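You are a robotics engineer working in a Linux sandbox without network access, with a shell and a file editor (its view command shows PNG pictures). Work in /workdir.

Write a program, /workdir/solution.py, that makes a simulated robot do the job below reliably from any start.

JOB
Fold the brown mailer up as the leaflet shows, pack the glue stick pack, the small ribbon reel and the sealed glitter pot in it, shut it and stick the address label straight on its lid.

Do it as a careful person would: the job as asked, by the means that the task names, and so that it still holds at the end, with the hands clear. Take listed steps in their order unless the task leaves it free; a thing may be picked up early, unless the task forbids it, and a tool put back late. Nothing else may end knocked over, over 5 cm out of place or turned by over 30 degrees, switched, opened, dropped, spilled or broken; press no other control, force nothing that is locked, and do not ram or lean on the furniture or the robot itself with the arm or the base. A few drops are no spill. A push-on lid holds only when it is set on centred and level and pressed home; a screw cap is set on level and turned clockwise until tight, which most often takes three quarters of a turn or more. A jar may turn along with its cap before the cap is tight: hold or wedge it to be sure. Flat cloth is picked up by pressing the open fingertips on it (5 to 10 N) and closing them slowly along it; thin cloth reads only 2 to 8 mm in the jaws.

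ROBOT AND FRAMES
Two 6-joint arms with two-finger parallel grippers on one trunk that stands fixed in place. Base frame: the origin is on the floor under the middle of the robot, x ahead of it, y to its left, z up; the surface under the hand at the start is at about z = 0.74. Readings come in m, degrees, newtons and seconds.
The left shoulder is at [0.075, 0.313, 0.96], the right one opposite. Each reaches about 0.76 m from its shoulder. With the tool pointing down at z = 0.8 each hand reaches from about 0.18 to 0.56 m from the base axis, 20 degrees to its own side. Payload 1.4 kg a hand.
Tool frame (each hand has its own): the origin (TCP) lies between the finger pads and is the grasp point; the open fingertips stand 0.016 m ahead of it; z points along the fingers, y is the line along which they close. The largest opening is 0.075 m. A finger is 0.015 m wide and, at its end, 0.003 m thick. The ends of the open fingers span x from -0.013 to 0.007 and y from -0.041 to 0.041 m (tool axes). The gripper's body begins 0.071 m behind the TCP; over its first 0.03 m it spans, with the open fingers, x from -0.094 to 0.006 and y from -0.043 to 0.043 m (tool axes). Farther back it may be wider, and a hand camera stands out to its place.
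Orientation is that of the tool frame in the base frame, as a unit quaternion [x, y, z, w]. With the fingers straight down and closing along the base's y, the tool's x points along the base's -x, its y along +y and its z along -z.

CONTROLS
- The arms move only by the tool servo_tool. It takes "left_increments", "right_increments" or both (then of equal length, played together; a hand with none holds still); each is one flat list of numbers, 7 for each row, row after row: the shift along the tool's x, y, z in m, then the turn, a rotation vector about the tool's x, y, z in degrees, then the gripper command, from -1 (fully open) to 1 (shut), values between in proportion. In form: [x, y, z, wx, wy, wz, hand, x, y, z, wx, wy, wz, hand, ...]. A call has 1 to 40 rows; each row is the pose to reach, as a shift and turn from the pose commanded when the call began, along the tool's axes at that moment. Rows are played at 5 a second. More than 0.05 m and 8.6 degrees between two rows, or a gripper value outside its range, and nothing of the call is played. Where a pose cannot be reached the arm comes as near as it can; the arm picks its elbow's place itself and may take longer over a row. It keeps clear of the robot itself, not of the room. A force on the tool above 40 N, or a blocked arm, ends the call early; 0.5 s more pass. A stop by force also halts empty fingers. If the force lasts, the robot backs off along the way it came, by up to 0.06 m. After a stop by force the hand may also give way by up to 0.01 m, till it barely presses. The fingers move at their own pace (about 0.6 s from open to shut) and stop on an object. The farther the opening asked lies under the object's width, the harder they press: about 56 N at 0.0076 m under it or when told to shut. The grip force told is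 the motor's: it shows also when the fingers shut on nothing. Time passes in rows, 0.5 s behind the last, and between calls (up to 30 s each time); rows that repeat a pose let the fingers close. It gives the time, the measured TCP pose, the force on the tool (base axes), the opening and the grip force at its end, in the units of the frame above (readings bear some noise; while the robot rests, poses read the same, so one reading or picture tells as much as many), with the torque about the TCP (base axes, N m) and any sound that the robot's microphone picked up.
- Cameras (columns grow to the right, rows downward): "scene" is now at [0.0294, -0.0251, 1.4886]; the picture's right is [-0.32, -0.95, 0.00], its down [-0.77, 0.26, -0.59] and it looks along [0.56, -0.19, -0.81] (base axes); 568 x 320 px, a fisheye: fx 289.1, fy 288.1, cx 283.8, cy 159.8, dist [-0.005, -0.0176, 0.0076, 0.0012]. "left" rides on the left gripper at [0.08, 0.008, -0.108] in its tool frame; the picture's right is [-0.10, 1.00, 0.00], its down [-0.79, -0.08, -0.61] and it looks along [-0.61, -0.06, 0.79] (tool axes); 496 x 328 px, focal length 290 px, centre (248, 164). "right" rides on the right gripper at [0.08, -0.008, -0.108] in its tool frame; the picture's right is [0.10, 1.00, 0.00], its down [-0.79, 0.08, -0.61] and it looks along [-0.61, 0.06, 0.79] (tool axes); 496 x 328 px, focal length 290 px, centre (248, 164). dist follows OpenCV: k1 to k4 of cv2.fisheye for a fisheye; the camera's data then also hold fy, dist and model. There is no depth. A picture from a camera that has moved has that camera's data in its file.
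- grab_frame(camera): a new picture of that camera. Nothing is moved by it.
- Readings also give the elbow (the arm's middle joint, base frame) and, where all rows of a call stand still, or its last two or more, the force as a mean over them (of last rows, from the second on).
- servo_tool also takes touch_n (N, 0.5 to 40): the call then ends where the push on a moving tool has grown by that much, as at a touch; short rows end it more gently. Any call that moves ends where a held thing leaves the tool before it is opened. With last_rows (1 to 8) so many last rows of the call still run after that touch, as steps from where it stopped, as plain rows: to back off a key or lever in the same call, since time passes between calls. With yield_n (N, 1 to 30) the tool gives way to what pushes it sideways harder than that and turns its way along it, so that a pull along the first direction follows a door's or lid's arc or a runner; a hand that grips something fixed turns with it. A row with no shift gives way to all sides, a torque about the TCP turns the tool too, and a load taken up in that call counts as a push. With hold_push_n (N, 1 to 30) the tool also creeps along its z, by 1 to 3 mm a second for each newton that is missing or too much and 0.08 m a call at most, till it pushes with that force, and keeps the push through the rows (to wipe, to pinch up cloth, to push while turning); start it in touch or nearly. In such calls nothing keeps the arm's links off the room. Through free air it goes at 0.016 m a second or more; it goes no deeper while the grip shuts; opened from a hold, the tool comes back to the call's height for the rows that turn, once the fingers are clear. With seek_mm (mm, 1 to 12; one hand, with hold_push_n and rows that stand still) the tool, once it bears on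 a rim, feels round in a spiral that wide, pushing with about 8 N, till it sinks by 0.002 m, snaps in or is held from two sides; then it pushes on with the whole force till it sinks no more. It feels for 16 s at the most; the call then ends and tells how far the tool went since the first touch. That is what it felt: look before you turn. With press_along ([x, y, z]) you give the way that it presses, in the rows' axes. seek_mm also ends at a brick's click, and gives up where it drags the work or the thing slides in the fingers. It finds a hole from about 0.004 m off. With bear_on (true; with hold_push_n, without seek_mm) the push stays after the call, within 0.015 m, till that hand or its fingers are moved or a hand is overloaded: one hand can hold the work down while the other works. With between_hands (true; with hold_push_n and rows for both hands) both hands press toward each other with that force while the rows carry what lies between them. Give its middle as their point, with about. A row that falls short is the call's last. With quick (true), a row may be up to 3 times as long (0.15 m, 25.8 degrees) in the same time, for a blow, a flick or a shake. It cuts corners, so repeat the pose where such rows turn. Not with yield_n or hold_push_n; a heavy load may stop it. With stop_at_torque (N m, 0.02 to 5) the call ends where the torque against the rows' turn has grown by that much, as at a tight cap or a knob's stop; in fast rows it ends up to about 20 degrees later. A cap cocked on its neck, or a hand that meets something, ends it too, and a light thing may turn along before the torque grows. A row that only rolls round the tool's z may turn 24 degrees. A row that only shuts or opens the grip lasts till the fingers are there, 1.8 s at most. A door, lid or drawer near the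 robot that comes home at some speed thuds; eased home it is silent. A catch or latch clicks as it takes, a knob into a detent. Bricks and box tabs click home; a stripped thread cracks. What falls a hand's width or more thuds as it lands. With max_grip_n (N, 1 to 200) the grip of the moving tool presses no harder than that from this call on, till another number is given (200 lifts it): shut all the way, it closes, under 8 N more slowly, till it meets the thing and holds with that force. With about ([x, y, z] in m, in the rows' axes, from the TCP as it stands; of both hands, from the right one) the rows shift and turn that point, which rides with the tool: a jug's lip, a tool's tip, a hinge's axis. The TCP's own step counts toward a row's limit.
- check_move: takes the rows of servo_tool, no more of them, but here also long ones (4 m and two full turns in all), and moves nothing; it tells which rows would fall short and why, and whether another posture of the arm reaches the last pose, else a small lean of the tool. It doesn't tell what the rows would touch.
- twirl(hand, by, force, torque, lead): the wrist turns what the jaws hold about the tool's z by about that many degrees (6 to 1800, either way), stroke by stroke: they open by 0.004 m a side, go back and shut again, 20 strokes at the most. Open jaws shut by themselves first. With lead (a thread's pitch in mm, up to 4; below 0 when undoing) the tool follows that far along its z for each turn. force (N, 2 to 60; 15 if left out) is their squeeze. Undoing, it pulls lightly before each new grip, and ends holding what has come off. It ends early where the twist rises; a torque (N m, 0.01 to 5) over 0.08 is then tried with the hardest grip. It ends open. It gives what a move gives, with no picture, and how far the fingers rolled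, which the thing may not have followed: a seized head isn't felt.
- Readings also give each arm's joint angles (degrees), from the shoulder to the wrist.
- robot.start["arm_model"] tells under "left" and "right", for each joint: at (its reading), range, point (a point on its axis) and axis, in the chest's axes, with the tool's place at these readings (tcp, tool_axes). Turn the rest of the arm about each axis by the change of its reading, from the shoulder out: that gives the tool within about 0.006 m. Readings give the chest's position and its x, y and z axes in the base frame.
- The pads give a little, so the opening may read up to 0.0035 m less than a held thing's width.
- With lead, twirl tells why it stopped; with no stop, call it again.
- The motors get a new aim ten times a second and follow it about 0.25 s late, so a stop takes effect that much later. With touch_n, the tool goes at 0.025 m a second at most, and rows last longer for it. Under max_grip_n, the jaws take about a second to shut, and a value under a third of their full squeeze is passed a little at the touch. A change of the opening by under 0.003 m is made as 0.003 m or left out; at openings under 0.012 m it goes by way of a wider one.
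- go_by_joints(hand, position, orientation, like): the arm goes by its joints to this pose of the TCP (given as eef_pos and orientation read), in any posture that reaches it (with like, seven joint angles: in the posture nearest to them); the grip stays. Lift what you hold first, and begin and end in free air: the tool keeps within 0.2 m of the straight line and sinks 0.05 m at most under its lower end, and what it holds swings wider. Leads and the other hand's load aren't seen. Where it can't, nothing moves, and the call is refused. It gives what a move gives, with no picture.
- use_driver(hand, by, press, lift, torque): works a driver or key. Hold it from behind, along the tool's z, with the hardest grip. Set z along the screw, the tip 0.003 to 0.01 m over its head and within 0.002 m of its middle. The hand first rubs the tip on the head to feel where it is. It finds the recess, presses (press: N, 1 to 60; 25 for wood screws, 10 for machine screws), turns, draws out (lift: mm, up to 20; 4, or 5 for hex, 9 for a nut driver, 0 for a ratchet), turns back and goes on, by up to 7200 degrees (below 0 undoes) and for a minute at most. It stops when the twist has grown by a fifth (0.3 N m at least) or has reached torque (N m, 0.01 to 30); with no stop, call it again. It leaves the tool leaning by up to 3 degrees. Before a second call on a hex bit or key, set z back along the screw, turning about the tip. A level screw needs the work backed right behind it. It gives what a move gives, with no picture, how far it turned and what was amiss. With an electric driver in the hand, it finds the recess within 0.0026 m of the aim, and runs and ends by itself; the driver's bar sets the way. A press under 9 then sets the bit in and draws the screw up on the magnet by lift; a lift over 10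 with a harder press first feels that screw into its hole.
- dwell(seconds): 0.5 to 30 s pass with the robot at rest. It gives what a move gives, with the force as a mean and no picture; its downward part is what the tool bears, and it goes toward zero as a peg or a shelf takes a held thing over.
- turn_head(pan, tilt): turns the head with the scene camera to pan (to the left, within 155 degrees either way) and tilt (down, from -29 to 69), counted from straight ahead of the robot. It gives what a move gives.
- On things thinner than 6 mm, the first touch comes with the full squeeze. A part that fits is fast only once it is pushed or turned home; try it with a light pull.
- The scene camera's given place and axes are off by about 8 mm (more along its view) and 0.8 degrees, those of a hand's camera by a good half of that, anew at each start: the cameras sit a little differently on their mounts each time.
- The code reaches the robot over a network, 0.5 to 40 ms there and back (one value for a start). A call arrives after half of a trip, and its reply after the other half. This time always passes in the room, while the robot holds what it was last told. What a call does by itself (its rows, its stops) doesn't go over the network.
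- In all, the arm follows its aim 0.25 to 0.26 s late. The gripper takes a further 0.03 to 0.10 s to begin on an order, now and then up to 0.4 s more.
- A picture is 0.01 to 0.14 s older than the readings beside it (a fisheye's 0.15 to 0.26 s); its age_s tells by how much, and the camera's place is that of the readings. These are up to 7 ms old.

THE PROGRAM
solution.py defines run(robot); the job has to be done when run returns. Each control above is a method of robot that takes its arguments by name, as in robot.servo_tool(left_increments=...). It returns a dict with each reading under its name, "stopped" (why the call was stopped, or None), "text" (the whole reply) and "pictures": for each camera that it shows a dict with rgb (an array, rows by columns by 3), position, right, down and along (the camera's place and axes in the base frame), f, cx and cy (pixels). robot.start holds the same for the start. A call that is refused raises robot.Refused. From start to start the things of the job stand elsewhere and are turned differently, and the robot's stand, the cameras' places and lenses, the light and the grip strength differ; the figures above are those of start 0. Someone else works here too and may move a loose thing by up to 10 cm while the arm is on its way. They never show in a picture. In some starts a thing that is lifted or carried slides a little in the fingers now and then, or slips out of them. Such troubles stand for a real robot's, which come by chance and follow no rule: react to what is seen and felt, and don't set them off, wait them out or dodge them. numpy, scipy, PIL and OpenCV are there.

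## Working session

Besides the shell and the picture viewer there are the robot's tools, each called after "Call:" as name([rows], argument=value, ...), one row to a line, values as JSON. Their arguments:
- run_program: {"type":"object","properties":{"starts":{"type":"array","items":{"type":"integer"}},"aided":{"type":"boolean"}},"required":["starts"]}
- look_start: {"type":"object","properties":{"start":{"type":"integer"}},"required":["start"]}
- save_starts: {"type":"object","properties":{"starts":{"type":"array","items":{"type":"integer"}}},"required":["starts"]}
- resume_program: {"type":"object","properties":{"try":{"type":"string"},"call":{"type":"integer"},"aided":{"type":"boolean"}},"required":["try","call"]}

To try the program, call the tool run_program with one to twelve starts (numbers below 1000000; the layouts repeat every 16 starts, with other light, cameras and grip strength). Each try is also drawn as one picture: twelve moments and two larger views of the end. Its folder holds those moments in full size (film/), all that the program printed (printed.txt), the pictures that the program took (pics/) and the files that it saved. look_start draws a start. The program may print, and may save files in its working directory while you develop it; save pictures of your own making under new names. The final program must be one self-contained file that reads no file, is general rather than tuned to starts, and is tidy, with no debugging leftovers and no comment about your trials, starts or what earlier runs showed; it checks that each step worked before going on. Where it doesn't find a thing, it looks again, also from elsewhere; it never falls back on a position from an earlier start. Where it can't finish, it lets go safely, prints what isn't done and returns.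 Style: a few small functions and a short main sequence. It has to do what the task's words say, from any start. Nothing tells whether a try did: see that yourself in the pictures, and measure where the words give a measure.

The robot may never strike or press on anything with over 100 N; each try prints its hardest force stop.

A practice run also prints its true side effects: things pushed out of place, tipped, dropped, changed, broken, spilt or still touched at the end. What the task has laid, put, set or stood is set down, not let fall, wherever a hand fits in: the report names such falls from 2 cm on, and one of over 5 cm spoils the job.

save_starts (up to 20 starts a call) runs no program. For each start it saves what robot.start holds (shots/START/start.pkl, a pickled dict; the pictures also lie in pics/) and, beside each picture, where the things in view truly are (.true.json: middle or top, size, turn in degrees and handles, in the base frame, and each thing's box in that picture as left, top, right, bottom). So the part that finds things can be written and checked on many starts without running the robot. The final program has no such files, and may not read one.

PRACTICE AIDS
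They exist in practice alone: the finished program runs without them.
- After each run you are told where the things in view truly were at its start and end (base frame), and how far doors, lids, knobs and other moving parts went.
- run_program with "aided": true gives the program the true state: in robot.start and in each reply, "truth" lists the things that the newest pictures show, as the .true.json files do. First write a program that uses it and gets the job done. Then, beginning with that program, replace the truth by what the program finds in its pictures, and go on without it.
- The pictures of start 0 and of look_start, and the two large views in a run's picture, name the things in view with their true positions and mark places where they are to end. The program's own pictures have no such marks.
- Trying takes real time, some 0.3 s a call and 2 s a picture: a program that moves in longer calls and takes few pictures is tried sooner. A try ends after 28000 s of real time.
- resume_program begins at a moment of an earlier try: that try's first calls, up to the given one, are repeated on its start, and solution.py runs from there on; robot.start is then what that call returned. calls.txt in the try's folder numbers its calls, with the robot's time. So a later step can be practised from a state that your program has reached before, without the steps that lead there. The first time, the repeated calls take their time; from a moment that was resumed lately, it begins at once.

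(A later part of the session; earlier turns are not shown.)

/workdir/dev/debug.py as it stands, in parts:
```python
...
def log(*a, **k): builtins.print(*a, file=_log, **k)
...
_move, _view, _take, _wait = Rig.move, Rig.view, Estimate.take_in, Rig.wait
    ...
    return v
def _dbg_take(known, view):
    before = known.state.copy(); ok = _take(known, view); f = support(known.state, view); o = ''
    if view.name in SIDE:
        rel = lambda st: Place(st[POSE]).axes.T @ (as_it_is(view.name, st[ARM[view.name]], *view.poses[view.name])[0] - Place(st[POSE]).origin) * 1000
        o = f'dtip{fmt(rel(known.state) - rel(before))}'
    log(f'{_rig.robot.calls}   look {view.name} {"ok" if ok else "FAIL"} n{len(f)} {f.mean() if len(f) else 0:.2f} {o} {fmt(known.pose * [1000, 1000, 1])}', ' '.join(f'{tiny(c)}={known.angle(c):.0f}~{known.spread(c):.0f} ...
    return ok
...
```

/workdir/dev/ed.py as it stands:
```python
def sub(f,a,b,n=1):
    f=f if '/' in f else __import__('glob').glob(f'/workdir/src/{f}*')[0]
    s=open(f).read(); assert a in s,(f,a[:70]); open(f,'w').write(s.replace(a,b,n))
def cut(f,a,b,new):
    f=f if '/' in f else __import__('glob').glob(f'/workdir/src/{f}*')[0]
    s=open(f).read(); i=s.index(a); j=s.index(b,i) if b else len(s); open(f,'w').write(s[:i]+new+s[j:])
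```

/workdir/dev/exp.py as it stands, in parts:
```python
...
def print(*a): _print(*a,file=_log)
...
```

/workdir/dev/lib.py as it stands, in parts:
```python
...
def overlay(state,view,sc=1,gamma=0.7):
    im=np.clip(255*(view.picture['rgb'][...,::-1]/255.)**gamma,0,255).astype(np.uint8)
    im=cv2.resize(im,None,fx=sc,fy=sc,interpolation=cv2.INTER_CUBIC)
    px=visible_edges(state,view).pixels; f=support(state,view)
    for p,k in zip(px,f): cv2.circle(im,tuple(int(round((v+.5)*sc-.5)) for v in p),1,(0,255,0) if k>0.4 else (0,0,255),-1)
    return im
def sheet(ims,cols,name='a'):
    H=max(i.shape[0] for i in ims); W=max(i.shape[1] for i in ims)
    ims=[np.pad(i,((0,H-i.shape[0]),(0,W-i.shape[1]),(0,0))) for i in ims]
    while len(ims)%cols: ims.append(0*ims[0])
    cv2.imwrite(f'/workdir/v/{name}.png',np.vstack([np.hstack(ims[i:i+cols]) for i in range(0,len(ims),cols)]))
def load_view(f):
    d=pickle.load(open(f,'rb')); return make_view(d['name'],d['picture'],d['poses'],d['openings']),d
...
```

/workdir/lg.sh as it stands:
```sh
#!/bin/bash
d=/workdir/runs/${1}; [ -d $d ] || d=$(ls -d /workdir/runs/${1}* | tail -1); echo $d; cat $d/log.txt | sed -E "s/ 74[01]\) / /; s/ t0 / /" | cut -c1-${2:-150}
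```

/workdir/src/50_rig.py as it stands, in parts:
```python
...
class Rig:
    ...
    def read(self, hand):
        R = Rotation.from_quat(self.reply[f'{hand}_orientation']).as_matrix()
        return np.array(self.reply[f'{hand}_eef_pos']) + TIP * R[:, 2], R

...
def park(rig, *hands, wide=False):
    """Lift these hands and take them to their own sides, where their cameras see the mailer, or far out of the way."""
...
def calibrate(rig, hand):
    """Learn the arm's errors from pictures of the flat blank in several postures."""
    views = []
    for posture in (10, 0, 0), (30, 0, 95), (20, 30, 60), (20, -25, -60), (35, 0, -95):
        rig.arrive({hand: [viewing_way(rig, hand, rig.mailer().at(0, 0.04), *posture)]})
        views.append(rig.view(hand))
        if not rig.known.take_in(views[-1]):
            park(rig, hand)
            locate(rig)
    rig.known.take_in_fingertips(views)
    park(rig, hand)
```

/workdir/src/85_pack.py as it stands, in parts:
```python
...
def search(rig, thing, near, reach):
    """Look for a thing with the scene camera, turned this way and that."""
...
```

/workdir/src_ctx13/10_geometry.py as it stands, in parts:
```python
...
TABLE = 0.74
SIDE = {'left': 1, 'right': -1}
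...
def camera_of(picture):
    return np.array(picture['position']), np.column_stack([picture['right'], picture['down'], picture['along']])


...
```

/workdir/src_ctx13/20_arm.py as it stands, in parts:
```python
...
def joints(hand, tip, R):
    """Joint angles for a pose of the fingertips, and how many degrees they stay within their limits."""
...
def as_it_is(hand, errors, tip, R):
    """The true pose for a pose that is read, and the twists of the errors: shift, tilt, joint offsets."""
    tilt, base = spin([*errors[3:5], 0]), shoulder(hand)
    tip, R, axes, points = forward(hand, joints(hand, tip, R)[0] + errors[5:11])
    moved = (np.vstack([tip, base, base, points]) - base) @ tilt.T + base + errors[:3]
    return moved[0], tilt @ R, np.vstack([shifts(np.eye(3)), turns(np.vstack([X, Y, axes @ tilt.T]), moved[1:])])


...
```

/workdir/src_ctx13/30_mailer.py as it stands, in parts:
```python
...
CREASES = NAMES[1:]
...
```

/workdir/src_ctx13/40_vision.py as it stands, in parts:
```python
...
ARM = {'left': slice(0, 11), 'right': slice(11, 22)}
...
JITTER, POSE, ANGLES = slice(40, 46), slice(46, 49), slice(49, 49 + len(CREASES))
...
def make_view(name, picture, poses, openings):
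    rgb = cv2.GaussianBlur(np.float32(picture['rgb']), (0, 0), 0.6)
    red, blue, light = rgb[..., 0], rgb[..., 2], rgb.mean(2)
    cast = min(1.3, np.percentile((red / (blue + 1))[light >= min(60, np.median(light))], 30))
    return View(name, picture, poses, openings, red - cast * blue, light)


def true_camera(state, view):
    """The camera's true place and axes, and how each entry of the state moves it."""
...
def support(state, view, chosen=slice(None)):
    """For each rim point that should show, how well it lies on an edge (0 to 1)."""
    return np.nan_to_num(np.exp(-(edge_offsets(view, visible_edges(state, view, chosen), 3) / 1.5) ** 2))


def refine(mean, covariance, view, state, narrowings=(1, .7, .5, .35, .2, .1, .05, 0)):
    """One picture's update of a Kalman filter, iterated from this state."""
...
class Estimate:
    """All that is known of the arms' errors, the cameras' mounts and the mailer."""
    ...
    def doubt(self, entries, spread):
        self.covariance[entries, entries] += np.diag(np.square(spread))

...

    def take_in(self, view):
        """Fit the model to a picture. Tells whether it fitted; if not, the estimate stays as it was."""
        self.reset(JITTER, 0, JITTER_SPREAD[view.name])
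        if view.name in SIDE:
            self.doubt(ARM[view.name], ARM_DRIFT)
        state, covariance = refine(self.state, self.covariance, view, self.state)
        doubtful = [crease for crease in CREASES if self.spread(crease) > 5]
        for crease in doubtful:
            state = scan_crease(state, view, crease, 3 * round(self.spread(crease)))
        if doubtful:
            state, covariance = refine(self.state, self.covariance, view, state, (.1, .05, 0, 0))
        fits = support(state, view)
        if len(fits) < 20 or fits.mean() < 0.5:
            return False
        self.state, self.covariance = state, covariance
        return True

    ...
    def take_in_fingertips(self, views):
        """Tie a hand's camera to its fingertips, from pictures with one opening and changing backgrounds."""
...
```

```bash
cd /workdir && ./lg.sh 099_start19 170 | awk '/-- 0 /,/-- 4 /' | grep -v "look .* ok" | awk '/-- 3 /,0' | head -60; echo; ./lg.sh 099_start18 170 | awk '/-- 3 /,/-- 4 /' | grep -v "look .* ok"
```

```text
-- 3 folding the front wall
151 come_down: l(-17 9 15) e(-1 1 -3) F(-1 -1 1) w0 | (393 -55 -90 
152 press: l(-20 5 4) e(-3 -3 -2) F(-1 -1 13) w0 | (393 -55 -90 
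153 nudge: r(46 29 138) e(-0 3 5) F(2 -3 1) w0 | (393 -55 -90 
154 nudge: r(47 78 130) e(1 1 1) F(-1 -2 1) w0 | (393 -55 -90 back=76
155 nudge: r(84 2 174) e(1 -1 0) F(-2 2 -1) w0 | (393 -55 -90 
156 let_go: l(-16 8 96) e(1 0 -1) F(-1 0 -0) w0 | (393 -55 -90 
157 bend_front_wall: r(73 23 21) e(-0 0 0) F(0 -2 1) w0 l(57 -86 42) e(1 -2 4) F(1 1 0) w50 | (393 -55 -90 
158 press: r(75 21 3) e(2 -2 -5) F(2 -2 23) w0 | (393 -55 -90 
159 bend_front_wall: l(53 -83 18) e(-3 1 1) F(-0 -1 3) w50 | (393 -55 -90 
160 bend: l(54 -16 28) e(-15 -6 -5) F(-7 -11 15) w20/3N | (396 -54 -92 front=143 LfrontE=-16 RfrontE=-16
161 bear: l(54 -14 27) e(-15 -6 -4) F(-6 -12 16) w20/3N | (396 -54 -92 front=145 LfrontE=-22 RfrontE=-22
162 wait 10 | (397 -54 -92 front=147 LfrontE=-28 RfrontE=-28
163 bend: l(36 -84 106) e(1 2 1) F(3 2 -0) w30 | (397 -54 -92 front=87 LfrontE=-13 RfrontE=-13
164 bend_front_wall: r(113 3 118) e(-0 -0 -0) F(-0 2 -1) w0 | (397 -54 -92 
168 SURVEY back 76>77/77 front 88>86/87 cpu1.1
== s4: call 168, t=0 s, real 823 s
-- 4 folding the left ears

-- 3 folding the front wall
85 come_down: l(-16 11 20) e(1 3 1) F(-3 -2 2) w0 | (413 -128 -90 
86 press: l(-21 3 2) e(-4 -5 -4) F(-1 -1 14) w0 | (413 -128 -90 
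87 nudge: r(46 27 133) e(0 2 -1) F(0 -1 1) w0 | (413 -128 -90 
88 nudge: r(46 82 134) e(-0 4 5) F(-1 -1 1) w0 | (413 -128 -90 back=75
89 nudge: r(84 1 177) e(1 -1 3) F(-1 1 -1) w0 | (413 -128 -90 
90 let_go: l(-18 5 95) e(-2 -2 -1) F(-0 -1 -0) w0 | (413 -128 -90 
91 bend_front_wall: r(72 25 19) e(-1 2 -1) F(-0 -3 1) w0 l(56 -83 39) e(-0 2 3) F(-4 -1 1) w50 | (413 -128 -90 
92 press: r(77 21 5) e(3 -2 -3) F(0 -1 22) w0 | (413 -128 -90 
93 bend_front_wall: l(58 -84 16) e(2 0 -1) F(-2 -1 1) w50 | (413 -128 -90 
94 bend: l(56 -12 29) e(-14 -3 -4) F(-2 -5 12) w20 | (415 -127 -91 front=142 LfrontE=-13 RfrontE=-13
95 wait 10 | (415 -127 -91 front=144 LfrontE=-20 RfrontE=-20
96 bend: l(37 -84 103) e(1 3 -3) F(3 1 -1) w30 | (415 -127 -91 front=85 LfrontE=-8 RfrontE=-8
97 bend_front_wall: r(114 2 117) e(0 -1 -2) F(-1 0 0) w0 | (415 -127 -91 
101 SURVEY back 76>75/75 front 88>84/85 cpu1.4
== s4: call 101, t=0 s, real 459 s
-- 4 folding the left ears
```

```bash
cd /workdir && ./lg.sh 099_start28 190 | head -125 | cut -c1-170
```

```text
/workdir/runs/099_start28
-- -1 finding the blank
4   look scene ok n236 0.95  (403 -99 251)  | (410 -102 -108 
5 calibrate: l(-24 -1 106) e(1 6 6) F(-3 -5 -2) w75 | (410 -102 -108 
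6   look left FAIL n129 0.00 dtip(0 0 0) (403 -99 251)  | (410 -102 -108 
8   look scene ok n236 0.96  (403 -99 251)  | (410 -102 -108 
9 calibrate: l(4 -2 91) e(-1 -2 -9) F(-1 -3 0) w75 | (410 -102 -108 
10   look left FAIL n98 0.01 dtip(0 0 0) (403 -99 251)  | (410 -102 -108 
12   look scene ok n236 0.96  (403 -100 252)  | (410 -102 -108 
13 calibrate: l(40 -27 102) e(-1 3 2) F(-4 -3 -1) w75 | (410 -102 -108 
14   look left FAIL n151 0.06 dtip(0 0 0) (403 -100 252)  | (410 -102 -108 
16   look scene ok n236 0.97  (403 -100 252)  | (410 -102 -108 
17 calibrate: l(-70 33 95) e(1 -1 -5) F(-3 -5 0) w75 | (410 -102 -108 
18   look left ok n111 0.93 dtip(-28 -24 -27) (400 -102 252)  | (410 -102 -108 
19 calibrate: l(-42 15 102) e(-1 -2 2) F(1 4 -1) w75 | (410 -102 -108 
20   look left ok n102 0.95 dtip(5 3 7) (400 -103 252)  | (410 -102 -108 
22 calibrate: r(21 17 103) e(-2 1 3) F(-1 1 0) w75 | (410 -102 -108 
23   look right ok n127 0.93 dtip(7 -4 -1) (401 -103 252)  | (410 -102 -108 
24 calibrate: r(7 0 99) e(2 0 -1) F(-1 1 0) w75 | (410 -102 -108 
25   look right ok n104 0.85 dtip(1 -6 -2) (402 -103 252)  | (410 -102 -108 
26 calibrate: r(-22 -39 101) e(-1 -0 1) F(4 -1 -0) w75 | (410 -102 -108 
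27   look right ok n124 0.91 dtip(2 -0 2) (402 -103 252)  | (410 -102 -108 
28 calibrate: r(71 52 99) e(1 -0 -1) F(-2 3 -1) w75 | (410 -102 -108 
29   look right ok n108 0.95 dtip(-1 -2 2) (402 -103 252)  | (410 -102 -108 
30 calibrate: r(46 27 101) e(1 -1 1) F(-1 1 -1) w75 | (410 -102 -108 
31   look right ok n70 0.96 dtip(-1 -0 1) (402 -103 252)  | (410 -102 -108 
36   look scene ok n236 0.97  (402 -103 252)  | (410 -102 -108 
36   look left ok n183 0.95 dtip(4 -1 -1) (403 -102 252)  | (410 -102 -108 
36   look right ok n180 0.96 dtip(1 2 2) (403 -102 252)  | (410 -102 -108 
36 SURVEY  cpu0.4
== s0: call 36, t=0 s, real 102 s
-- 0 starting the walls
37 come_down: r(155 61 9) e(1 -2 -3) F(1 0 1) w0 | (410 -102 -108 
38 turn_flat_blank: r(156 61 -0) e(2 -2 3) F(1 -1 3) w0 | (410 -102 -108 
39 turn_flat_blank: r(151 51 0) e(-0 -4 0) F(-0 0 -0) w0 | (375 -34 742) -147 
40 let_go: r(152 56 63) e(1 1 3) F(0 -1 0) w0 | (375 -34 742) -147 
42   look scene ok n238 0.93  (368 -35 213)  | (375 -34 742) -147 
43 come_down: r(-87 224 14) e(1 -3 1) F(1 1 1) w0 | (375 -34 742) -147 
44 turn_flat_blank: r(-91 230 1) e(-3 3 3) F(5 -2 3) w0 | (375 -34 742) -147 
45 turn_flat_blank: r(-85 230 2) e(-5 3 1) F(-2 -2 2) w0 | (363 -44 742) -169 
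46 let_go: r(-85 228 59) e(-5 1 -2) F(1 0 -1) w0 | (363 -44 742) -169 
48   look scene ok n237 0.86  (357 -45 191)  | (363 -44 742) -169 
49 come_down: r(116 109 13) e(0 0 1) F(-0 -1 1) w0 | (363 -44 742) -169 
50 turn_flat_blank: r(117 108 -0) e(0 -1 3) F(1 2 6) w0 | (363 -44 742) -169 
51 turn_flat_blank: r(111 95 0) e(-1 -6 0) F(-0 1 0) w0 | (380 -23 742) -176 
52 let_go: r(110 102 60) e(-2 1 0) F(-0 -1 -1) w0 | (380 -23 742) -176 
54   look scene ok n239 0.91  (373 -24 184)  | (380 -23 742) -176 
55 come_down: r(37 81 12) e(4 -1 -5) F(-1 -1 1) w0 | (380 -23 742) -176 
56 press: r(34 86 1) e(1 3 -3) F(1 -1 19) w0 | (380 -23 742) -176 
57 lift_edge: l(27 -101 14) e(-3 0 1) F(1 -1 1) w30 | (380 -23 742) -176 
58 lift_edge: l(30 -103 -3) e(-0 -1 0) F(-1 1 0) w30 | (380 -23 742) -176 
59 lift_edge: l(28 16 123) e(-2 28 -9) F(2 -2 -1) w30 | (380 -23 743) -176 t1 back=1
60 lift_edge: l(29 -74 131) e(-1 -3 -1) F(2 -1 -1) w30 | (380 -23 743) -176 t1 
61 press: r(33 86 1) e(1 4 -3) F(-1 1 21) w0 | (380 -23 743) -176 t2 
62 lift_edge: l(29 -99 16) e(-1 2 2) F(-0 0 0) w30 | (380 -23 743) -176 t2 
63 lift_edge: l(32 -102 -4) e(2 -0 -0) F(2 -1 2) w30 | (380 -23 742) -176 t1 
64 lift_edge: l(28 -6 126) e(-2 6 -5) F(1 -6 3) w30/2N | (382 -49 786) -176 t60 back=60 front=6 Router=2
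65 wait 6 | (382 -52 788) -176 t63 back=63 front=4
66 lift_edge: l(29 -74 131) e(-1 -2 -1) F(1 -0 -2) w30 | (381 -31 769) -176 t32 back=31 front=1
67 let_go: r(34 82 95) e(1 -1 0) F(1 0 -1) w0 | (381 -31 769) -176 t31 
68 start_front_wall: l(33 -82 16) e(0 3 -1) F(-0 1 -1) w0 r(33 7 35) e(0 -1 1) F(-0 -0 0) w0 | (381 -31 769) -176 t31 Louter=1
69 press: r(33 8 1) e(0 1 -3) F(2 -0 21) w0 | (381 -24 -176 back=29 front=37 Router=1
70 start_front_wall: l(31 -84 18) e(-1 -2 -4) F(0 -1 -6) w0 | (381 -24 -176 front=45
71 bear: l(31 -80 22) e(-1 -1 -3) F(-3 -0 -7) w0 | (381 -24 -176 front=52
72 wait 1 | (381 -24 -176 
73 start_front_wall: l(34 -134 66) e(2 1 0) F(-0 1 -2) w0 | (381 -24 -176 front=25
74 let_go: r(33 8 96) e(0 1 2) F(1 0 -1) w0 | (381 -24 -176 
78   look scene ok n240 0.90  (373 -25 184) front=24~2 back=29~1 | (381 -24 -176 
78   look left ok n196 0.77 dtip(0 2 -1) (373 -24 184) front=23~1 back=29~1 | (381 -24 -176 
78   look right ok n151 0.85 dtip(-1 -0 0) (373 -24 184) front=23~1 back=29~0 | (381 -24 -176 
78 SURVEY back 27>29/29 front 23>23/25 cpu1.2
== s1: call 78, t=0 s, real 307 s
-- 1 folding the back wall
79 come_down: l(3 -31 18) e(1 2 0) F(0 -1 2) w0 | (381 -24 -176 
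80 press: l(5 -39 -9) e(3 -6 -14) F(-1 1 10) w0 | (381 -24 -176 
81   look scene ok n212 0.90  (373 -24 184) front=23~1 back=29~0 | (381 -24 -176 
82 bend_back_wall: r(2 222 68) e(-1 -1 3) F(-1 0 1) w0 | (381 -24 -176 
83 bend: r(1 -2 41) e(-1 -11 8) F(1 5 13) w0 | (381 -23 -176 back=144 flap=-1 LbackE=-19 RbackE=-19
84 bear: r(1 -4 39) e(-2 -9 11) F(2 5 15) w0 | (381 -23 -176 back=147 flap=-2 LbackE=-28 lid=-5 RbackE=-28
85 bear: r(1 -4 38) e(-2 -9 12) F(1 7 14) w0 | (381 -23 -176 LbackE=-32 lid=-6 RbackE=-32
86 wait 10 | (381 -23 -176 back=152 LbackE=-48 lid=-11 RbackE=-48
87 bend: r(2 112 150) e(-1 1 -0) F(0 0 -1) w0 | (381 -23 -176 back=90 flap=-1 Louter=0 lid=0
88 bend_back_wall: l(1 -81 41) e(-2 -0 -1) F(-2 1 -1) w0 | (381 -23 -176 
92   look scene ok n298 0.64  (373 -24 184) front=23~1 back=90~1 LbackE=-25~4 RbackE=-27~2 | (381 -23 -176 RbackE=-25
92   look left ok n259 0.78 dtip(0 1 -1) (374 -24 184) front=23~1 back=89~1 LbackE=-26~2 RbackE=-27~2 | (381 -23 -176 
92   look right ok n181 0.79 dtip(-1 0 -0) (373 -24 184) front=23~1 back=90~1 LbackE=-26~2 RbackE=-27~2 | (381 -23 -176 
92 SURVEY back 88>90/90 cpu1.0
== s2: call 92, t=0 s, real 390 s
-- 2 turning the mailer
93 carry: r(1 52 178) e(1 -0 1) F(0 -0 1) w75 | (381 -23 -176 LbackE=-25
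94 grip r(2 52 176) F(0 0 0) w2.1/60N | (380 -23 742) -176 
95 carry: r(-65 70 177) e(-1 -1 -0) F(2 1 -0) w2/60N | (399 -85 742) -90 t1 
96 grip r(-64 71 177) F(1 0 -0) w40.0/0N | (399 -85 -90 back=89
97 carry: r(-63 102 216) e(-1 1 -0) F(2 -0 -2) w40 | (399 -85 -90 
102   look scene ok n291 0.92  (391 -86 -90) front=23~1 back=89~1 LbackE=-26~2 RbackE=-27~1 | (399 -85 -90 
102   look left ok n211 0.88 dtip(-0 -1 -1) (391 -86 -90) front=23~1 back=89~1 LbackE=-27~1 RbackE=-27~1 | (399 -85 -90 
102   look right ok n209 0.89 dtip(-1 -0 -0) (391 -87 -90) front=23~0 back=88~1 LbackE=-27~1 RbackE=-27~1 | (399 -85 -90 
102 SURVEY back 90>88/89 cpu0.9
== s3: call 102, t=0 s, real 431 s
-- 3 folding the front wall
103 come_down: l(-15 5 20) e(1 -3 1) F(-0 -0 1) w0 | (399 -85 -90 
104 press: l(-21 -1 -5) e(-5 -9 -12) F(-2 -1 12) w0 | (399 -84 -90 
105 nudge: r(44 28 135) e(-2 3 2) F(0 1 1) w0 | (399 -84 -90 
106 nudge: r(48 79 129) e(2 2 0) F(1 -2 1) w0 | (399 -84 -90 back=75
107 nudge: r(85 -0 172) e(2 -2 -2) F(-0 0 -0) w0 | (399 -84 -90 
108 let_go: l(-17 9 96) e(-1 1 -1) F(0 -0 -0) w0 | (399 -85 -90 
109 bend_front_wall: r(74 25 22) e(0 1 2) F(0 -3 2) w0 l(57 -84 38) e(1 -1 -0) F(-1 -0 0) w50 | (399 -85 -90 
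110 press: r(77 25 2) e(4 2 -6) F(-0 -1 21) w0 | (399 -85 -90 
111 bend_front_wall: l(56 -87 21) e(-0 -3 2) F(-5 -4 4) w50 | (399 -85 -90 front=8
112 bend: l(32 3 4) e(-37 12 -29) F(-2 -2 2) w20 | (399 -85 -90 front=16
113 bear: l(27 -15 11) e(-42 8 -43) F(0 1 -1) w20 | (399 -85 -90 
114 bear: l(27 -15 11) e(-42 8 -43) F(2 0 0) w20 | (399 -85 -90 
115 bear: l(27 -15 11) e(-42 8 -43) F(2 1 -1) w20 | (399 -85 -90 
116 wait 10 | (399 -85 -90 
117 bend: l(34 -85 104) e(-1 2 -2) F(2 2 -1) w29 | (399 -85 -90 
118 bend_front_wall: r(112 4 119) e(-2 1 0) F(-1 -0 -2) w0 | (399 -85 -90 
122   look scene ok n307 0.87  (391 -86 -90) front=15~1 back=75~1 LfrontE=-16~4 LbackE=-27~1 RfrontE=-16~4 RbackE=-27~1 | (399 -85 -90 
122   look left ok n229 0.81 dtip(-0 -0 -0) (391 -86 -90) front=15~1 back=75~1 LfrontE=-16~4 LbackE=-27~1 RfrontE=-15~3 RbackE=-27~1 | (399 -85 -90 
122   look right ok n227 0.82 dtip(-1 -0 0) (391 -86 -90) front=15~1 back=75~1 LfrontE=-15~3 LbackE=-27~1 RfrontE=-15~3 RbackE=-27~1 | (399 -85 -90 
122 SURVEY back 76>75/76 front 88>15/16 cpu1.3
   TROUBLE the front did not stay bent
126   look scene ok n307 0.88  (391 -86 -90) front=15~1 back=75~1 LfrontE=-14~3 LbackE=-27~1 RfrontE=-14~3 RbackE=-27~1 | (399 -85 -90 
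126   look left ok n225 0.82 dtip(0 -0 -0) (391 -86 -90) front=15~1 back=75~1 LfrontE=-14~3 LbackE=-27~1 RfrontE=-13~3 RbackE=-27~1 | (399 -85 -90 
126   look right ok n224 0.82 dtip(-1 -0 0) (391 -86 -90) front=15~1 back=75~1 LfrontE=-13~3 LbackE=-27~1 RfrontE=-13~3 RbackE=-27~1 | (399 -85 -90 
126 SURVEY back 75>75/76 front 15>15/16 cpu1.2
```

```bash
cd /workdir && cat dev/lib.py | head -60; for d in runs/09[5679]_*; do echo $(basename $d) $(awk '/-- -1/,/== s0/' $d/log.txt | grep -c FAIL) $(awk '/-- -1/,/== s0/' $d/log.txt | grep -E "look (left|right)" | awk '!seen[$3]++' | sed -E 's/.*look (left|right) ([A-Za-z]+) n[0-9]+ ([0-9.]+) dtip\(([^)]*)\).*/\2 \4;/') $(awk '/-- 1 folding/,/== s2/' $d/log.txt | grep -m1 "press:" | cut -c1-50); done
```

```text
import glob,pickle,time,sys
for f in sorted(glob.glob('/workdir/src/[1-8]*.py')): exec(open(f).read())
np.set_printoptions(precision=2,suppress=True,linewidth=220)
def read_pose(r,h):
    R=Rotation.from_quat(r[h+'_orientation']).as_matrix(); return np.array(r[h+'_eef_pos'])+TIP*R[:,2],R
def view_of(s):
    r=s['read']; return make_view(s['cam'],s['pic'],{h:read_pose(r,h) for h in SIDE},{h:r[h+'_grip_width'] for h in SIDE})
def overlay(state,view,sc=1,gamma=0.7):
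    im=np.clip(255*(view.picture['rgb'][...,::-1]/255.)**gamma,0,255).astype(np.uint8)
    im=cv2.resize(im,None,fx=sc,fy=sc,interpolation=cv2.INTER_CUBIC)
    px=visible_edges(state,view).pixels; f=support(state,view)
    for p,k in zip(px,f): cv2.circle(im,tuple(int(round((v+.5)*sc-.5)) for v in p),1,(0,255,0) if k>0.4 else (0,0,255),-1)
    return im
def sheet(ims,cols,name='a'):
    H=max(i.shape[0] for i in ims); W=max(i.shape[1] for i in ims)
    ims=[np.pad(i,((0,H-i.shape[0]),(0,W-i.shape[1]),(0,0))) for i in ims]
    while len(ims)%cols: ims.append(0*ims[0])
    cv2.imwrite(f'/workdir/v/{name}.png',np.vstack([np.hstack(ims[i:i+cols]) for i in range(0,len(ims),cols)]))
def load_view(f):
    d=pickle.load(open(f,'rb')); return make_view(d['name'],d['picture'],d['poses'],d['openings']),d
def fake_rig(state=None):
    r=Rig.__new__(Rig); r.known=Estimate()
    if state is not None: r.known.state=state.copy()
    return r
095_start3 0
096_start0 0 74 press: l(4 -36 1) e(1 -3 -4) F(0 -1 15) w0 | (3
096_start1 0 61 press: l(5 -36 -2) e(3 -3 -7) F(-0 -1 13) w0 |
096_start10 0 73 press: l(4 -37 -2) e(2 -3 -7) F(1 -1 13) w0 | (
096_start11 0 90 press: l(1 -36 -1) e(-1 -3 -7) F(-1 -1 13) w0 |
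096_start12 0 63 press: l(6 -35 -3) e(3 -2 -8) F(-0 1 12) w0 | (
096_start2 0 60 press: l(3 -36 0) e(0 -2 -5) F(2 -1 12) w0 | (3
096_start4 0 107 press: l(5 -34 -1) e(2 -1 -6) F(2 -2 15) w0 |
096_start5 0 86 press: l(-0 -36 0) e(-3 -2 -5) F(1 -0 14) w0 |
096_start6 0 65 press: l(1 -35 0) e(-1 -2 -5) F(-1 -2 13) w0 |
096_start7 0 75 press: l(5 -36 0) e(2 -3 -5) F(0 0 13) w0 | (38
096_start8 0 67 press: l(5 -35 2) e(3 -2 -4) F(-1 -2 14) w0 | (
096_start9 0 67 press: l(5 -37 0) e(3 -4 -5) F(1 -2 14) w0 | (3
097_start0 0 ok -4 6 -3; ok -11 13 -7; 83 press: l(0 -34 2) e(-2 -1 -4) F(1 -0 14) w0 | (
097_start1 0 ok -7 3 -7; ok 11 1 2; 64 press: l(3 -36 -2) e(1 -3 -7) F(1 0 13) w0 | (4
097_start10 0 ok -24 -11 -5; ok -3 -7 -2; 69 press: l(3 -35 -1) e(0 -1 -6) F(-0 -0 13) w0 |
097_start13 0 ok 6 2 5; ok -2 1 5; 78 press: l(2 -36 1) e(-1 -3 -4) F(2 -0 13) w0 | (
097_start14 0 ok -3 7 -3; ok -3 -8 -1; 80 press: l(1 -35 0) e(-2 -2 -5) F(-2 -1 13) w0 |
097_start15 0 ok -19 -8 -8; ok -13 7 2; 64 press: l(-1 -36 1) e(-3 -3 -5) F(1 0 13) w0 | (
097_start2 0 ok -5 -7 1; ok -12 -12 2; 63 press: l(0 -34 -0) e(-2 -1 -5) F(2 -3 13) w0 |
097_start3 0 ok -4 3 -7; ok -11 -8 9; 92 press: l(5 -38 -2) e(2 -5 -7) F(1 1 13) w0 | (4
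097_start4 0 ok 6 -4 -8; ok -2 -18 1; 97 press: l(3 -34 -0) e(0 -1 -6) F(1 0 12) w0 | (3
097_start5 0 ok 2 6 -4; ok 2 7 3;
097_start6 0 ok 7 -6 -1; ok 7 0 1; 63 press: l(-2 -35 0) e(-4 -1 -5) F(-0 0 13) w0 |
097_start7 0 ok 7 -12 -8; ok 7 3 4; 84 press: l(0 -35 -0) e(-2 -1 -6) F(1 -0 14) w0 |
099_start17 0 ok -17 -2 -6; ok 5 -3 -5; 65 press: l(1 -36 -1) e(-2 -3 -6) F(0 -0 13) w0 |
099_start18 0 ok 7 -6 -1; ok 1 -9 5; 63 press: l(3 -35 -0) e(1 -1 -6) F(0 -2 15) w0 | (
099_start19 0 ok -6 -5 5; ok 8 -9 5; 129 press: l(-0 -32 1) e(-3 1 -4) F(1 -2 15) w0 |
099_start20 0 ok -6 9 -4; ok -4 -7 -4; 101 press: l(3 -36 -0) e(0 -3 -6) F(1 -1 16) w0 |
099_start21 0 ok 12 -10 -5; ok 5 2 -1; 81 press: l(1 -35 -1) e(-1 -2 -6) F(1 -1 14) w0 |
099_start22 0 ok 4 -22 -5; ok 14 -12 6; 63 press: l(3 -35 -0) e(0 -1 -5) F(1 -0 10) w0 | (
099_start24 1 FAIL 0 0 0; ok 4 -8 10; 77 press: l(5 -36 1) e(2 -3 -4) F(2 -2 14) w0 | (3
099_start25 0 ok -2 10 -4; ok -11 2 4; 70 press: l(4 -34 1) e(1 -1 -5) F(1 -2 15) w0 | (3
099_start26 0 ok -15 -10 -10; ok 5 -6 -8; 82 press: l(3 -37 -3) e(0 -4 -8) F(0 0 13) w0 | (3
099_start27 0 ok -8 6 1; ok -5 -1 -3; 105 press: l(1 -37 -0) e(-2 -4 -5) F(1 0 13) w0 |
099_start28 3 FAIL 0 0 0; ok 7 -4 -1; 80 press: l(5 -39 -9) e(3 -6 -14) F(-1 1 10) w0 |
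099_start29 0 ok 4 7 2; ok -2 -0 1; 90 press: l(-1 -36 0) e(-3 -3 -5) F(-0 -1 13) w0 |
```

```bash
cd /workdir && python3 - <<'EOF'
exec(open('/workdir/dev/ed.py').read())
sub('40','''    def take_in(self, view):
        """Fit the model to a picture. Tells whether it fitted; if not, the estimate stays as it was."""''','''    def take_in(self, view, guesses=0):
        """Fit the model to a picture, also from some random guesses. Tells whether it fitted; if not, the estimate stays as it was."""''')
sub('40','''        state, covariance = refine(self.state, self.covariance, view, self.state)
        doubtful''','''        starts = [self.state, *np.random.default_rng(0).multivariate_normal(self.state, self.covariance, guesses)]
        state, covariance = max((refine(self.state, self.covariance, view, start) for start in starts), key=lambda fit: support(fit[0], view).sum())
        doubtful''')
sub('50','''        if not rig.known.take_in(views[-1]):
            park(rig, hand)''','''        if not rig.known.take_in(views[-1]) and not rig.known.take_in(views[-1], 40):
            park(rig, hand)''')
sub('/workdir/dev/debug.py','def _dbg_take(known, view):\n    before = known.state.copy(); ok = _take(known, view);','def _dbg_take(known, view, *a):\n    before = known.state.copy(); ok = _take(known, view, *a);')
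EOF
cat > dev/c1.py <<'EOF'
exec(open('/workdir/dev/lib.py').read())
import re
for run in sys.argv[1:]:
    fs=sorted(glob.glob(f'/workdir/runs/{run}/view*.pkl')); log=open(f'/workdir/runs/{run}/log.txt').read()
    s0=int(re.search(r'== s0: call (\d+)',log)[1]); pc=int(re.search(r'-- 1 folding.*?\n(\d+) +look scene',log,re.S)[1])
    V=[load_view(f) for f in fs if int(f[-8:-4])<=s0]; P=load_view(f'/workdir/runs/{run}/view{pc:04d}.pkl')[0]
    k=Estimate(); k.state,k.covariance=V[1][1]['state'].copy(),V[1][1]['covariance'].copy(); vs={h:[] for h in SIDE}
    for v,d in V[1:]:
        if v.name=='scene': k.doubt(POSE,(.006,.006,3))
        t=time.time(); ok=k.take_in(v); o=''
        if not ok: ok=k.take_in(v,40); o=f'retry {time.time()-t:.1f}s'
        if v.name in SIDE:
            vs[v.name].append(v)
            if len(vs[v.name])==5: k.take_in_fingertips(vs[v.name])
        print(v.name,ok,f'{support(k.state,v).mean():.2f}',o,'press w',round(1000*(as_it_is('left',k.state[ARM['left']],*P.poses['left'])[0][2]-TABLE),1),(k.state[ARM['left']]*np.r_[[1000]*3,[1]*8]).round(1) if v.name=='left' else '')
EOF
python3 dev/c1.py 099_start28 099_start24
```

```text
left True 0.79 retry 2.4s press w -19.5 [ 6.8  3.8 -2.1  0.6  0.7 -1.2  1.8  1.3  7.1 -0.1  0.4]
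scene True 0.96  press w -19.5 
left False 0.06 retry 2.0s press w -19.5 [ 7.4  3.5 -2.   0.6  0.7 -1.2  1.8  1.3  7.2 -0.1  0.4]
scene True 0.96  press w -19.5 
left True 0.62 retry 2.0s press w -19.8 [12.8  4.7 -1.  -0.2  1.4 -0.7  1.7  0.5  7.2  2.3  1. ]
scene True 0.97  press w -19.8 
left True 0.92  press w -13.7 [16.2  4.6  0.2 -0.1  0.9 -0.6  2.   0.   7.6  0.5  1.3]
left True 0.94  press w -12.8 [16.   6.9  1.2 -0.2  1.2 -0.4  2.6 -1.5  7.6  0.5  1.4]
right True 0.92  press w -12.8 
right True 0.86  press w -12.8 
right True 0.92  press w -12.8 
right True 0.95  press w -12.8 
right True 0.96  press w -12.8 
scene True 0.97  press w -12.8 
left True 0.93  press w -11.4 [16.6  6.   0.1  0.1  0.9 -0.8  2.2 -1.   7.3 -0.   1.1]
right True 0.96  press w -11.4 
left True 0.92 retry 2.3s press w 15.5 [-24.4  -1.3   0.3  -0.3  -0.5   1.1  -1.1  -0.7  -5.4   0.8   2.8]
scene True 0.96  press w 15.6 
left True 0.79 retry 1.9s press w 10.9 [-22.   -3.2  -4.6  -0.7  -0.2   1.6  -1.3  -0.3  -3.2   0.6   3.2]
left True 0.71 retry 1.9s press w 9.4 [-25.3  -5.5  -5.2  -0.   -0.2   0.5  -1.   -0.3  -3.6  -1.3   1.8]
left False 0.05 retry 1.9s press w 9.4 [-25.3  -5.5  -5.2  -0.   -0.2   0.5  -1.   -0.3  -3.6  -1.3   1.8]
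left True 0.94 retry 1.8s press w 3.7 [-25.   -5.3  -6.2  -0.3  -0.1   0.3  -1.6   1.1  -3.5   0.8   1.9]
right True 0.92  press w 3.5 
right True 0.91  press w 3.6 
right True 0.93  press w 3.5 
right True 0.96  press w 3.4 
right True 0.97  press w 3.4 
scene True 0.97  press w 3.5 
left True 0.95  press w 4.6 [-22.1  -3.   -1.5   0.1  -0.1   0.3  -1.1   0.6  -3.9   0.9   2.1]
right True 0.94  press w 4.5 
```

```bash
cd /workdir && cat > dev/c2.py <<'EOF'
exec(open('/workdir/dev/lib.py').read())
A=[]
for f in sorted(glob.glob('/workdir/runs/09[679]_*/mark_s0.pkl')):
    d=pickle.load(open(f,'rb'))
    for h in SIDE: A.append(d['state'][ARM[h]]*np.r_[[1000]*3,[1]*8])
    if '099' in f: print(f.split('/')[3],A[-2].round(1),A[-1].round(1))
A=np.array(A); print('L mean',A[::2].mean(0)); print('R mean',A[1::2].mean(0)); print('std',A.std(0)); print('max',np.abs(A).max(0))
ims=[]
for run in '099_start28','099_start24':
    st=pickle.load(open(f'/workdir/runs/{run}/mark_s0.pkl','rb'))['state']; n=0
    for f in sorted(glob.glob(f'/workdir/runs/{run}/view*.pkl')):
        v,d=load_view(f)
        if v.name=='left' and n<5:
            n+=1; s=st.copy(); s[JITTER]=0; ims.append(cv2.resize(overlay(s,v),None,fx=.6,fy=.6,interpolation=cv2.INTER_AREA))
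sheet(ims,5)
EOF
python3 dev/c2.py
```

```text
099_start17 [ 0.9  4.4  1.6  0.6 -0.3 -0.6  0.4  0.4  1.8 -1.4  2.5] [14.8  0.7 -2.1 -0.4  0.1 -0.4 -0.1  0.2  5.2 -1.2 -2.6]
099_start18 [-6.9 -0.8  0.3  0.5 -0.4  0.4 -0.1  0.3 -0.9  2.  -0.1] [-17.6   4.7   0.8   0.   -0.1   0.8  -0.7   0.3  -3.8   1.5  -1.9]
099_start19 [ 1.3 -2.   1.5  0.1  0.1 -0.2  0.1  0.4  0.3 -0.9  0.9] [-7.  -4.9  0.6 -0.4 -0.3  0.2 -0.2  0.3 -1.6  1.2  3.5]
099_start20 [-4.8  0.9 -1.   0.4 -0.4 -0.4 -0.   0.5  0.1 -0.2 -0.9] [ 7.9  0.7 -0.6 -0.3 -0.2  0.2  0.2  0.5  2.4  0.1  0.6]
099_start21 [-4.4  2.8  0.3  0.6 -0.2  0.4  0.   0.   0.1  1.8 -2.1] [ 5.3  5.6  1.8 -0.3 -0.2  0.1 -0.2  0.7  1.  -0.9 -2.7]
099_start22 [-1.5  2.1 -1.2  0.1 -0.1  0.2 -0.2  0.8  2.2  1.1 -2. ] [-15.4   1.9   2.3  -0.2  -0.4   0.2  -0.3   0.5  -1.7  -0.4   0.4]
099_start24 [-25.5   1.4   2.2   0.1   0.2   0.7   0.   -0.4  -4.8   1.4   2.5] [-15.6  -6.4   1.2  -0.4  -0.2  -0.5  -0.2   0.1  -2.2  -0.7   2.8]
099_start25 [ 1.8  0.6  0.4  0.2 -0.6  0.   0.2  0.5 -2.8 -0.2  2.2] [-7.1 -2.9  3.2 -0.3 -0.3  0.  -0.  -0.2 -3.7  1.   2. ]
099_start26 [11.5  1.3 -1.4  0.6 -0.2 -0.6  0.3  0.8  3.7 -0.5  0.5] [-0.7 -0.9  0.2 -0.5 -0.4 -0.3  0.1  0.3  0.1 -2.2 -2.7]
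099_start27 [-5.  -1.3 -1.   0.3 -0.1  0.5 -0.   0.  -0.   2.4  2. ] [-8.8 -2.4  0.4 -0.5 -0.3  0.2  0.2 -0.3 -1.   0.7  1. ]
099_start28 [17.4  5.5 -1.5  0.4  0.7 -0.9  1.5 -0.2  6.8 -0.4  1.2] [-10.6  -3.2   1.2  -0.3  -0.1  -0.3  -0.1   0.4  -0.8  -0.8   2.3]
099_start29 [-1.4  1.9 -0.1  0.3 -0.1 -0.4 -0.2  0.3 -0.4  0.9  4.9] [-1.  -3.2  2.5 -0.5  0.   0.1  0.3 -0.6  0.  -0.   7. ]
L mean [ 1.01  1.05  0.11  0.4  -0.17 -0.07  0.13  0.28  0.67  0.45  0.38]
R mean [-1.3  -0.54  0.8  -0.3  -0.19  0.21 -0.12  0.24 -0.2   0.14  0.19]
std [9.42 2.92 1.21 0.38 0.21 0.52 0.3  0.32 2.49 1.23 2.4 ]
max [33.23  6.4   3.99  0.74  0.67  1.77  1.5   0.83  7.37  2.46  6.98]
```

View /workdir/v/a.png

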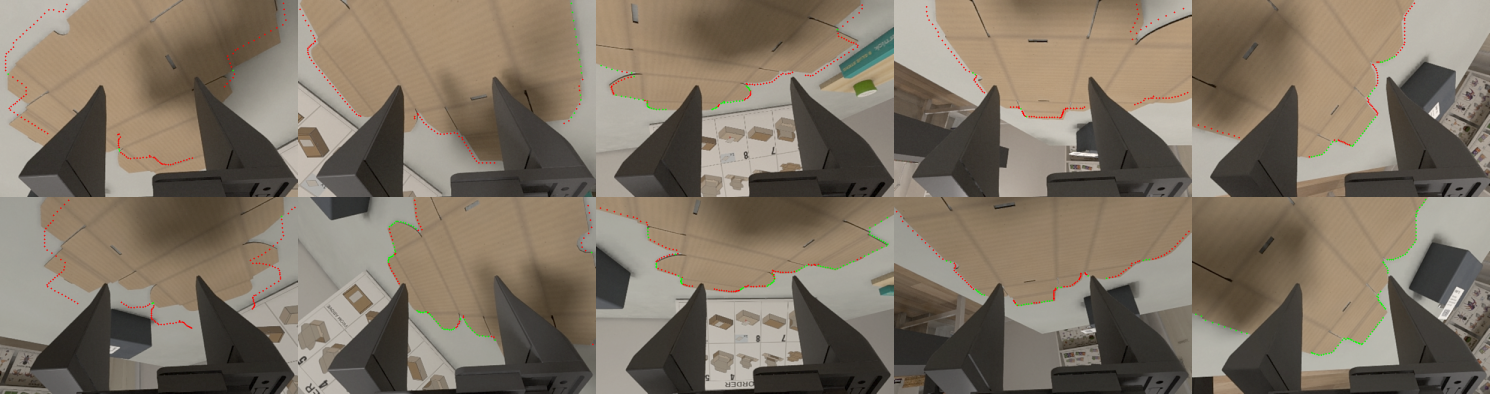

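```bash
cd /workdir && cat > dev/c3.py <<'EOF'
"""Per-view true camera poses (relative to the mailer as estimated) for all hand views of recent runs."""
exec(open('/workdir/dev/lib.py').read())
import re
out=[]
rng=np.random.default_rng(0)
for run in sorted(glob.glob('/workdir/runs/09[79]_*')):
    log=open(run+'/log.txt').read(); s0=int(re.search(r'== s0: call (\d+)',log)[1]); st0=pickle.load(open(run+'/mark_s0.pkl','rb'))['state']
    fs=sorted(glob.glob(run+'/view*.pkl'))
    for f in fs:
        if int(f[-8:-4])>s0: break
        v,d=load_view(f)
        if v.name not in SIDE: continue
        s=st0.copy(); s[JITTER]=0; C=np.eye(len(s))*1e-12; C[JITTER,JITTER]=np.diag(np.r_[[.012]*3,[3]*3]**2)
        best=None
        for n in range(60):
            start=s.copy(); start[JITTER]=rng.normal(0,np.r_[[.012]*3,[3]*3])*(n>0)
            r,P=refine(s,C,v,start); fit=support(r,v)
            if best is None or fit.sum()>best[0].sum(): best=fit,r,P
            if len(fit)>40 and fit.mean()>0.85: break
        fit,r,P=best
        r,P=refine(s,C,v,r,(0,0,0)); fit=support(r,v)
        out.append(dict(run=run.split('/')[-1],call=int(f[-8:-4]),hand=v.name,read=v.poses[v.name],cam=camera_of(v.picture),true=true_camera(r,v)[0],P=P[JITTER,JITTER],fit=fit.mean(),n=len(fit),pose=r[POSE],jit=r[JITTER],truth=d['truth'].get('brown mailer'),state=st0))
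pickle.dump(out,open('/workdir/dev/c3.pkl','wb'))
EOF
time python3 dev/c3.py && python3 - <<'EOF'
exec(open('/workdir/dev/lib.py').read())
D=pickle.load(open('/workdir/dev/c3.pkl','rb'))
for run in '099_start28','099_start24','099_start17','099_start18':
    for d in D:
        if d['run']==run: print(run[4:],d['hand'][0],f"{d['fit']:.2f}",joints(d['hand'],*d['read'])[0].round(0),(d['jit']*np.r_[[1000]*3,[1]*3]).round(1))
EOF
```

```text
start28 l 0.71 [47. 62. 36. 70. 90. -0.] [ -0.6 -11.1  -3.7   2.8   0.3   0.2]
start28 l 0.95 [45. 36. 96. 18. 89. 92.] [-2.9  3.2 -3.5  0.3 -0.1  0.8]
start28 l 0.91 [ 62.  54.  56.  58. 123.  71.] [ 2.9  5.9  3.6  0.6 -0.3  0.7]
start28 l 0.92 [ 36.  51.  62.  52.  63. -69.] [-2.6 -1.8 -1.9  0.4 -0.6 -1.2]
start28 l 0.96 [ 53.  28. 105.   2.  93. -92.] [ 3.7 -3.4 -2.  -0.2 -0.1  0.3]
start28 r 0.94 [26. 29. 95. 45. 90. -0.] [ 2.3 -0.5 -0.4  0.1 -0.6 -0.2]
start28 r 0.94 [ 22.  11. 132.   8.  87.  89.] [-2.5  1.8  0.5  0.3  0.1 -0.2]
start28 r 0.94 [ 46.  25. 103.  42. 123.  75.] [-0.8  0.5  1.3  0.2 -0.1  0.1]
start28 r 0.96 [ 10.  24. 106.  38.  62. -76.] [0.3 0.7 2.5 0.3 0.  0.4]
start28 r 0.96 [ 30.   9. 137.  -1.  92. -93.] [-1.8 -0.8  0.5 -0.2  0.2  0. ]
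start28 l 0.97 [ 39. -29. 124.  42.  81. -15.] [-2.8 -2.9  2.4 -0.4 -0.   0.4]
start28 r 0.97 [-25. -17. 115.  76.  56. -81.] [-1.6  0.1 -0.9 -0.1  0.1  0. ]
start24 l 0.94 [46. 62. 38. 70. 90. -0.] [-0.9 13.4 -1.6 -3.7  0.6  0.2]
start24 l 0.93 [42. 36. 95. 19. 89. 92.] [ 2.3  0.1 -1.4  0.1 -0.   0.2]
start24 l 0.92 [ 55.  58.  48.  65. 121.  66.] [ 2.2 -0.4 -0.6  0.3 -0.3  0.2]
start24 l 0.96 [ 30.  60.  45.  66.  62. -73.] [-2.5 -0.4  0.8  0.1 -0.2 -0.1]
start24 l 0.96 [ 43.  36.  98.  16.  89. -97.] [-0.   0.2 -0.1  0.   0.  -0.1]
start24 r 0.94 [27. 36. 85. 49. 90.  0.] [ 4.2 -0.3 -1.   0.1 -0.8 -0.1]
start24 r 0.94 [ 23.  20. 121.  11.  87.  88.] [-1.1 -0.7 -1.4  0.2  0.3 -0.3]
start24 r 0.94 [ 45.  34.  92.  46. 124.  72.] [-0.5  0.1  1.1  0.1  0.2  0.1]
start24 r 0.96 [ 13.  32.  95.  42.  62. -74.] [ 0.5 -0.2  1.   0.1  0.2  0.1]
start24 r 0.97 [ 30.  18. 128.   2.  92. -94.] [-0.6 -0.2 -0.3 -0.2  0.2 -0.1]
start24 l 0.96 [ 26. -20. 120.  54.  73. -27.] [-2.6  1.   1.3 -0.   0.4  0.1]
start24 r 0.95 [-18. -19. 116.  74.  57. -73.] [-0.   2.2 -0.9  0.1 -0.2  0.1]
start17 l 0.83 [50. 61. 38. 70. 90.  0.] [ 1.4  0.7  1.1 -0.2  0.2  0.3]
start17 l 0.92 [48. 65. 42. 42. 89. 91.] [ 0.6  2.1  0.4  0.2 -0.   0.3]
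start17 l 0.93 [ 65.  60.  42.  64. 124.  70.] [ 2.6 -1.   1.7  0.  -0.5  0.1]
start17 l 0.93 [ 40.  64.  35.  63.  63. -69.] [ 0.3  1.9 -0.6  0.2 -0.2 -0.1]
start17 l 0.95 [ 53.  58.  56.  29.  93. -94.] [-1.  -0.6 -0.6 -0.2 -0.1  0. ]
start17 r 0.94 [11. 36. 84. 49. 90. -0.] [ 2.4  0.8 -0.3 -0.2 -0.3  0. ]
start17 r 0.95 [  7.  11. 131.   5.  88.  93.] [ 0.2 -0.2  0.3 -0.1  0.4 -0. ]
start17 r 0.94 [ 31.  26. 102.  39. 125.  80.] [ 2.4  0.8  1.9  0.1 -0.   0.3]
start17 r 0.96 [ -4.  23. 107.  32.  63. -71.] [ 0.  -0.   1.2  0.1  0.1 -0. ]
start17 r 0.97 [ 15.   8. 138.  -6.  94. -88.] [-0.6 -1.3  0.4  0.   0.3  0.2]
start17 l 0.96 [ 35. -24. 122.  46.  79. -19.] [-1.1 -1.   1.5 -0.2  0.2 -0. ]
start17 r 0.98 [-29. -21. 117.  75.  56. -81.] [ 2.5  1.5  1.7  0.1 -0.2 -0.2]
start18 l 0.92 [51. 59. 44. 66. 90.  0.] [ 1.7 -0.  -2.  -0.   0.  -0.1]
start18 l 0.96 [47. 41. 85. 25. 86. 92.] [ 1.1 -0.5 -0.6 -0.4  0.1 -0. ]
start18 l 0.95 [ 64.  61.  43.  64. 120.  70.] [-1.  -0.6 -1.2  0.1  0.3  0.1]
start18 l 0.96 [ 39.  58.  47.  61.  61. -69.] [ 0.8  0.1  1.7  0.2 -0.2 -0. ]
start18 l 0.93 [ 51.  36.  97.  13.  88. -93.] [-2.5  0.9 -0.2  0.3  0.3 -0.4]
start18 r 0.97 [ 23.  25. 103.  43.  90.   0.] [-0.1 -0.2 -0.3 -0.1  0.1 -0. ]
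start18 r 0.93 [ 16.   9. 135.  10.  86.  92.] [ 4.1 -0.8 -2.3 -0.2 -0.3 -0.4]
start18 r 0.93 [ 41.  23. 109.  44. 122.  79.] [ 2.2  0.9 -0.7  0.1 -0.3  0.1]
start18 r 0.91 [  4.  22. 110.  41.  60. -74.] [ 1.8 -0.5  1.2  0.1 -0.  -0.1]
start18 r 0.95 [ 23.   6. 142.   1.  89. -90.] [ 3.3  0.1 -0.7 -0.  -0.3  0.1]
start18 l 0.94 [ 32. -22. 121.  49.  75. -19.] [ 1.5  0.5  0.5 -0.1 -0.3  0. ]
start18 r 0.96 [-26. -15. 115.  78.  54. -76.] [ 0.6 -1.5  0.8 -0.2 -0.1 -0.1]
real	0m39.549s
user	0m38.917s
sys	0m0.381s
```

```bash
cd /workdir && cat > dev/c4.py <<'EOF'
"""Per-view true camera poses for later hand views (surveys and glances)."""
exec(open('/workdir/dev/lib.py').read())
import re
out=[]
for run in sorted(glob.glob('/workdir/runs/09[79]_*')):
    log=open(run+'/log.txt').read(); s0=int(re.search(r'== s0: call (\d+)',log)[1])
    fs=[f for f in sorted(glob.glob(run+'/view*.pkl')) if int(f[-8:-4])>s0]
    D=[pickle.load(open(f,'rb')) for f in fs]; parked=0
    for i,(f,d) in enumerate(zip(fs,D)):
        call=int(f[-8:-4])
        if d['name'] not in SIDE or i+1>=len(D): continue
        glance=re.search(rf'\n{call} +look {d["name"]} ok[^\n]*\n(\d+) (\w+):',log)
        survey=(D[i-1]['name']=='scene' and D[i+1]['name']=='right' and d['name']=='left') or (d['name']=='right' and D[i-1]['name']=='left' and D[i-2]['name']=='scene')
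        if survey:
            if not re.search(r'== s(1|3|7|11): call %d'%(call+(d['name']=='left')),log): continue
            nxt=D[i+1+(d['name']=='left')]; kind='survey'
        elif glance: nxt=D[i+1]; kind=glance[2]
        else: continue
        t=d['truth'].get('brown mailer')
        if not t or 'brown mailer' not in d['seen'] or t['tilt']>1: continue
        v=make_view(d['name'],d['picture'],d['poses'],d['openings'])
        s=d['state'].copy(); s[JITTER]=0
        if survey: s[POSE.start:]=nxt['state'][POSE.start:]
        C=np.eye(len(s))*1e-12; C[JITTER,JITTER]=np.diag(np.r_[[.005]*3,[1.5]*3]**2); C[ANGLES,ANGLES]=np.eye(len(CREASES))*1.
        r,P=refine(s,C,v,s); fit=support(r,v)
        if len(fit)<40 or fit.mean()<0.55: continue
        out.append(dict(run=run.split('/')[-1],call=call,kind=kind,hand=v.name,read=v.poses[v.name],cam=camera_of(v.picture),true=true_camera(r,v)[0],P=P[JITTER,JITTER],fit=fit.mean(),n=len(fit),pose=r[POSE],jit=r[JITTER],truth=t,state=s))
pickle.dump(out,open('/workdir/dev/c4.pkl','wb'))
import collections; print(collections.Counter((d['kind'],d['hand']) for d in out))
EOF
time python3 dev/c4.py
```

```text
Counter({('survey', 'left'): 65, ('survey', 'right'): 65, ('hold_wall', 'left'): 43, ('raise_side', 'right'): 23, ('bend_wing', 'right'): 21, ('raise_side', 'left'): 20, ('bend_wing', 'left'): 19})
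real	0m18.662s
user	0m28.529s
sys	0m0.600s
```

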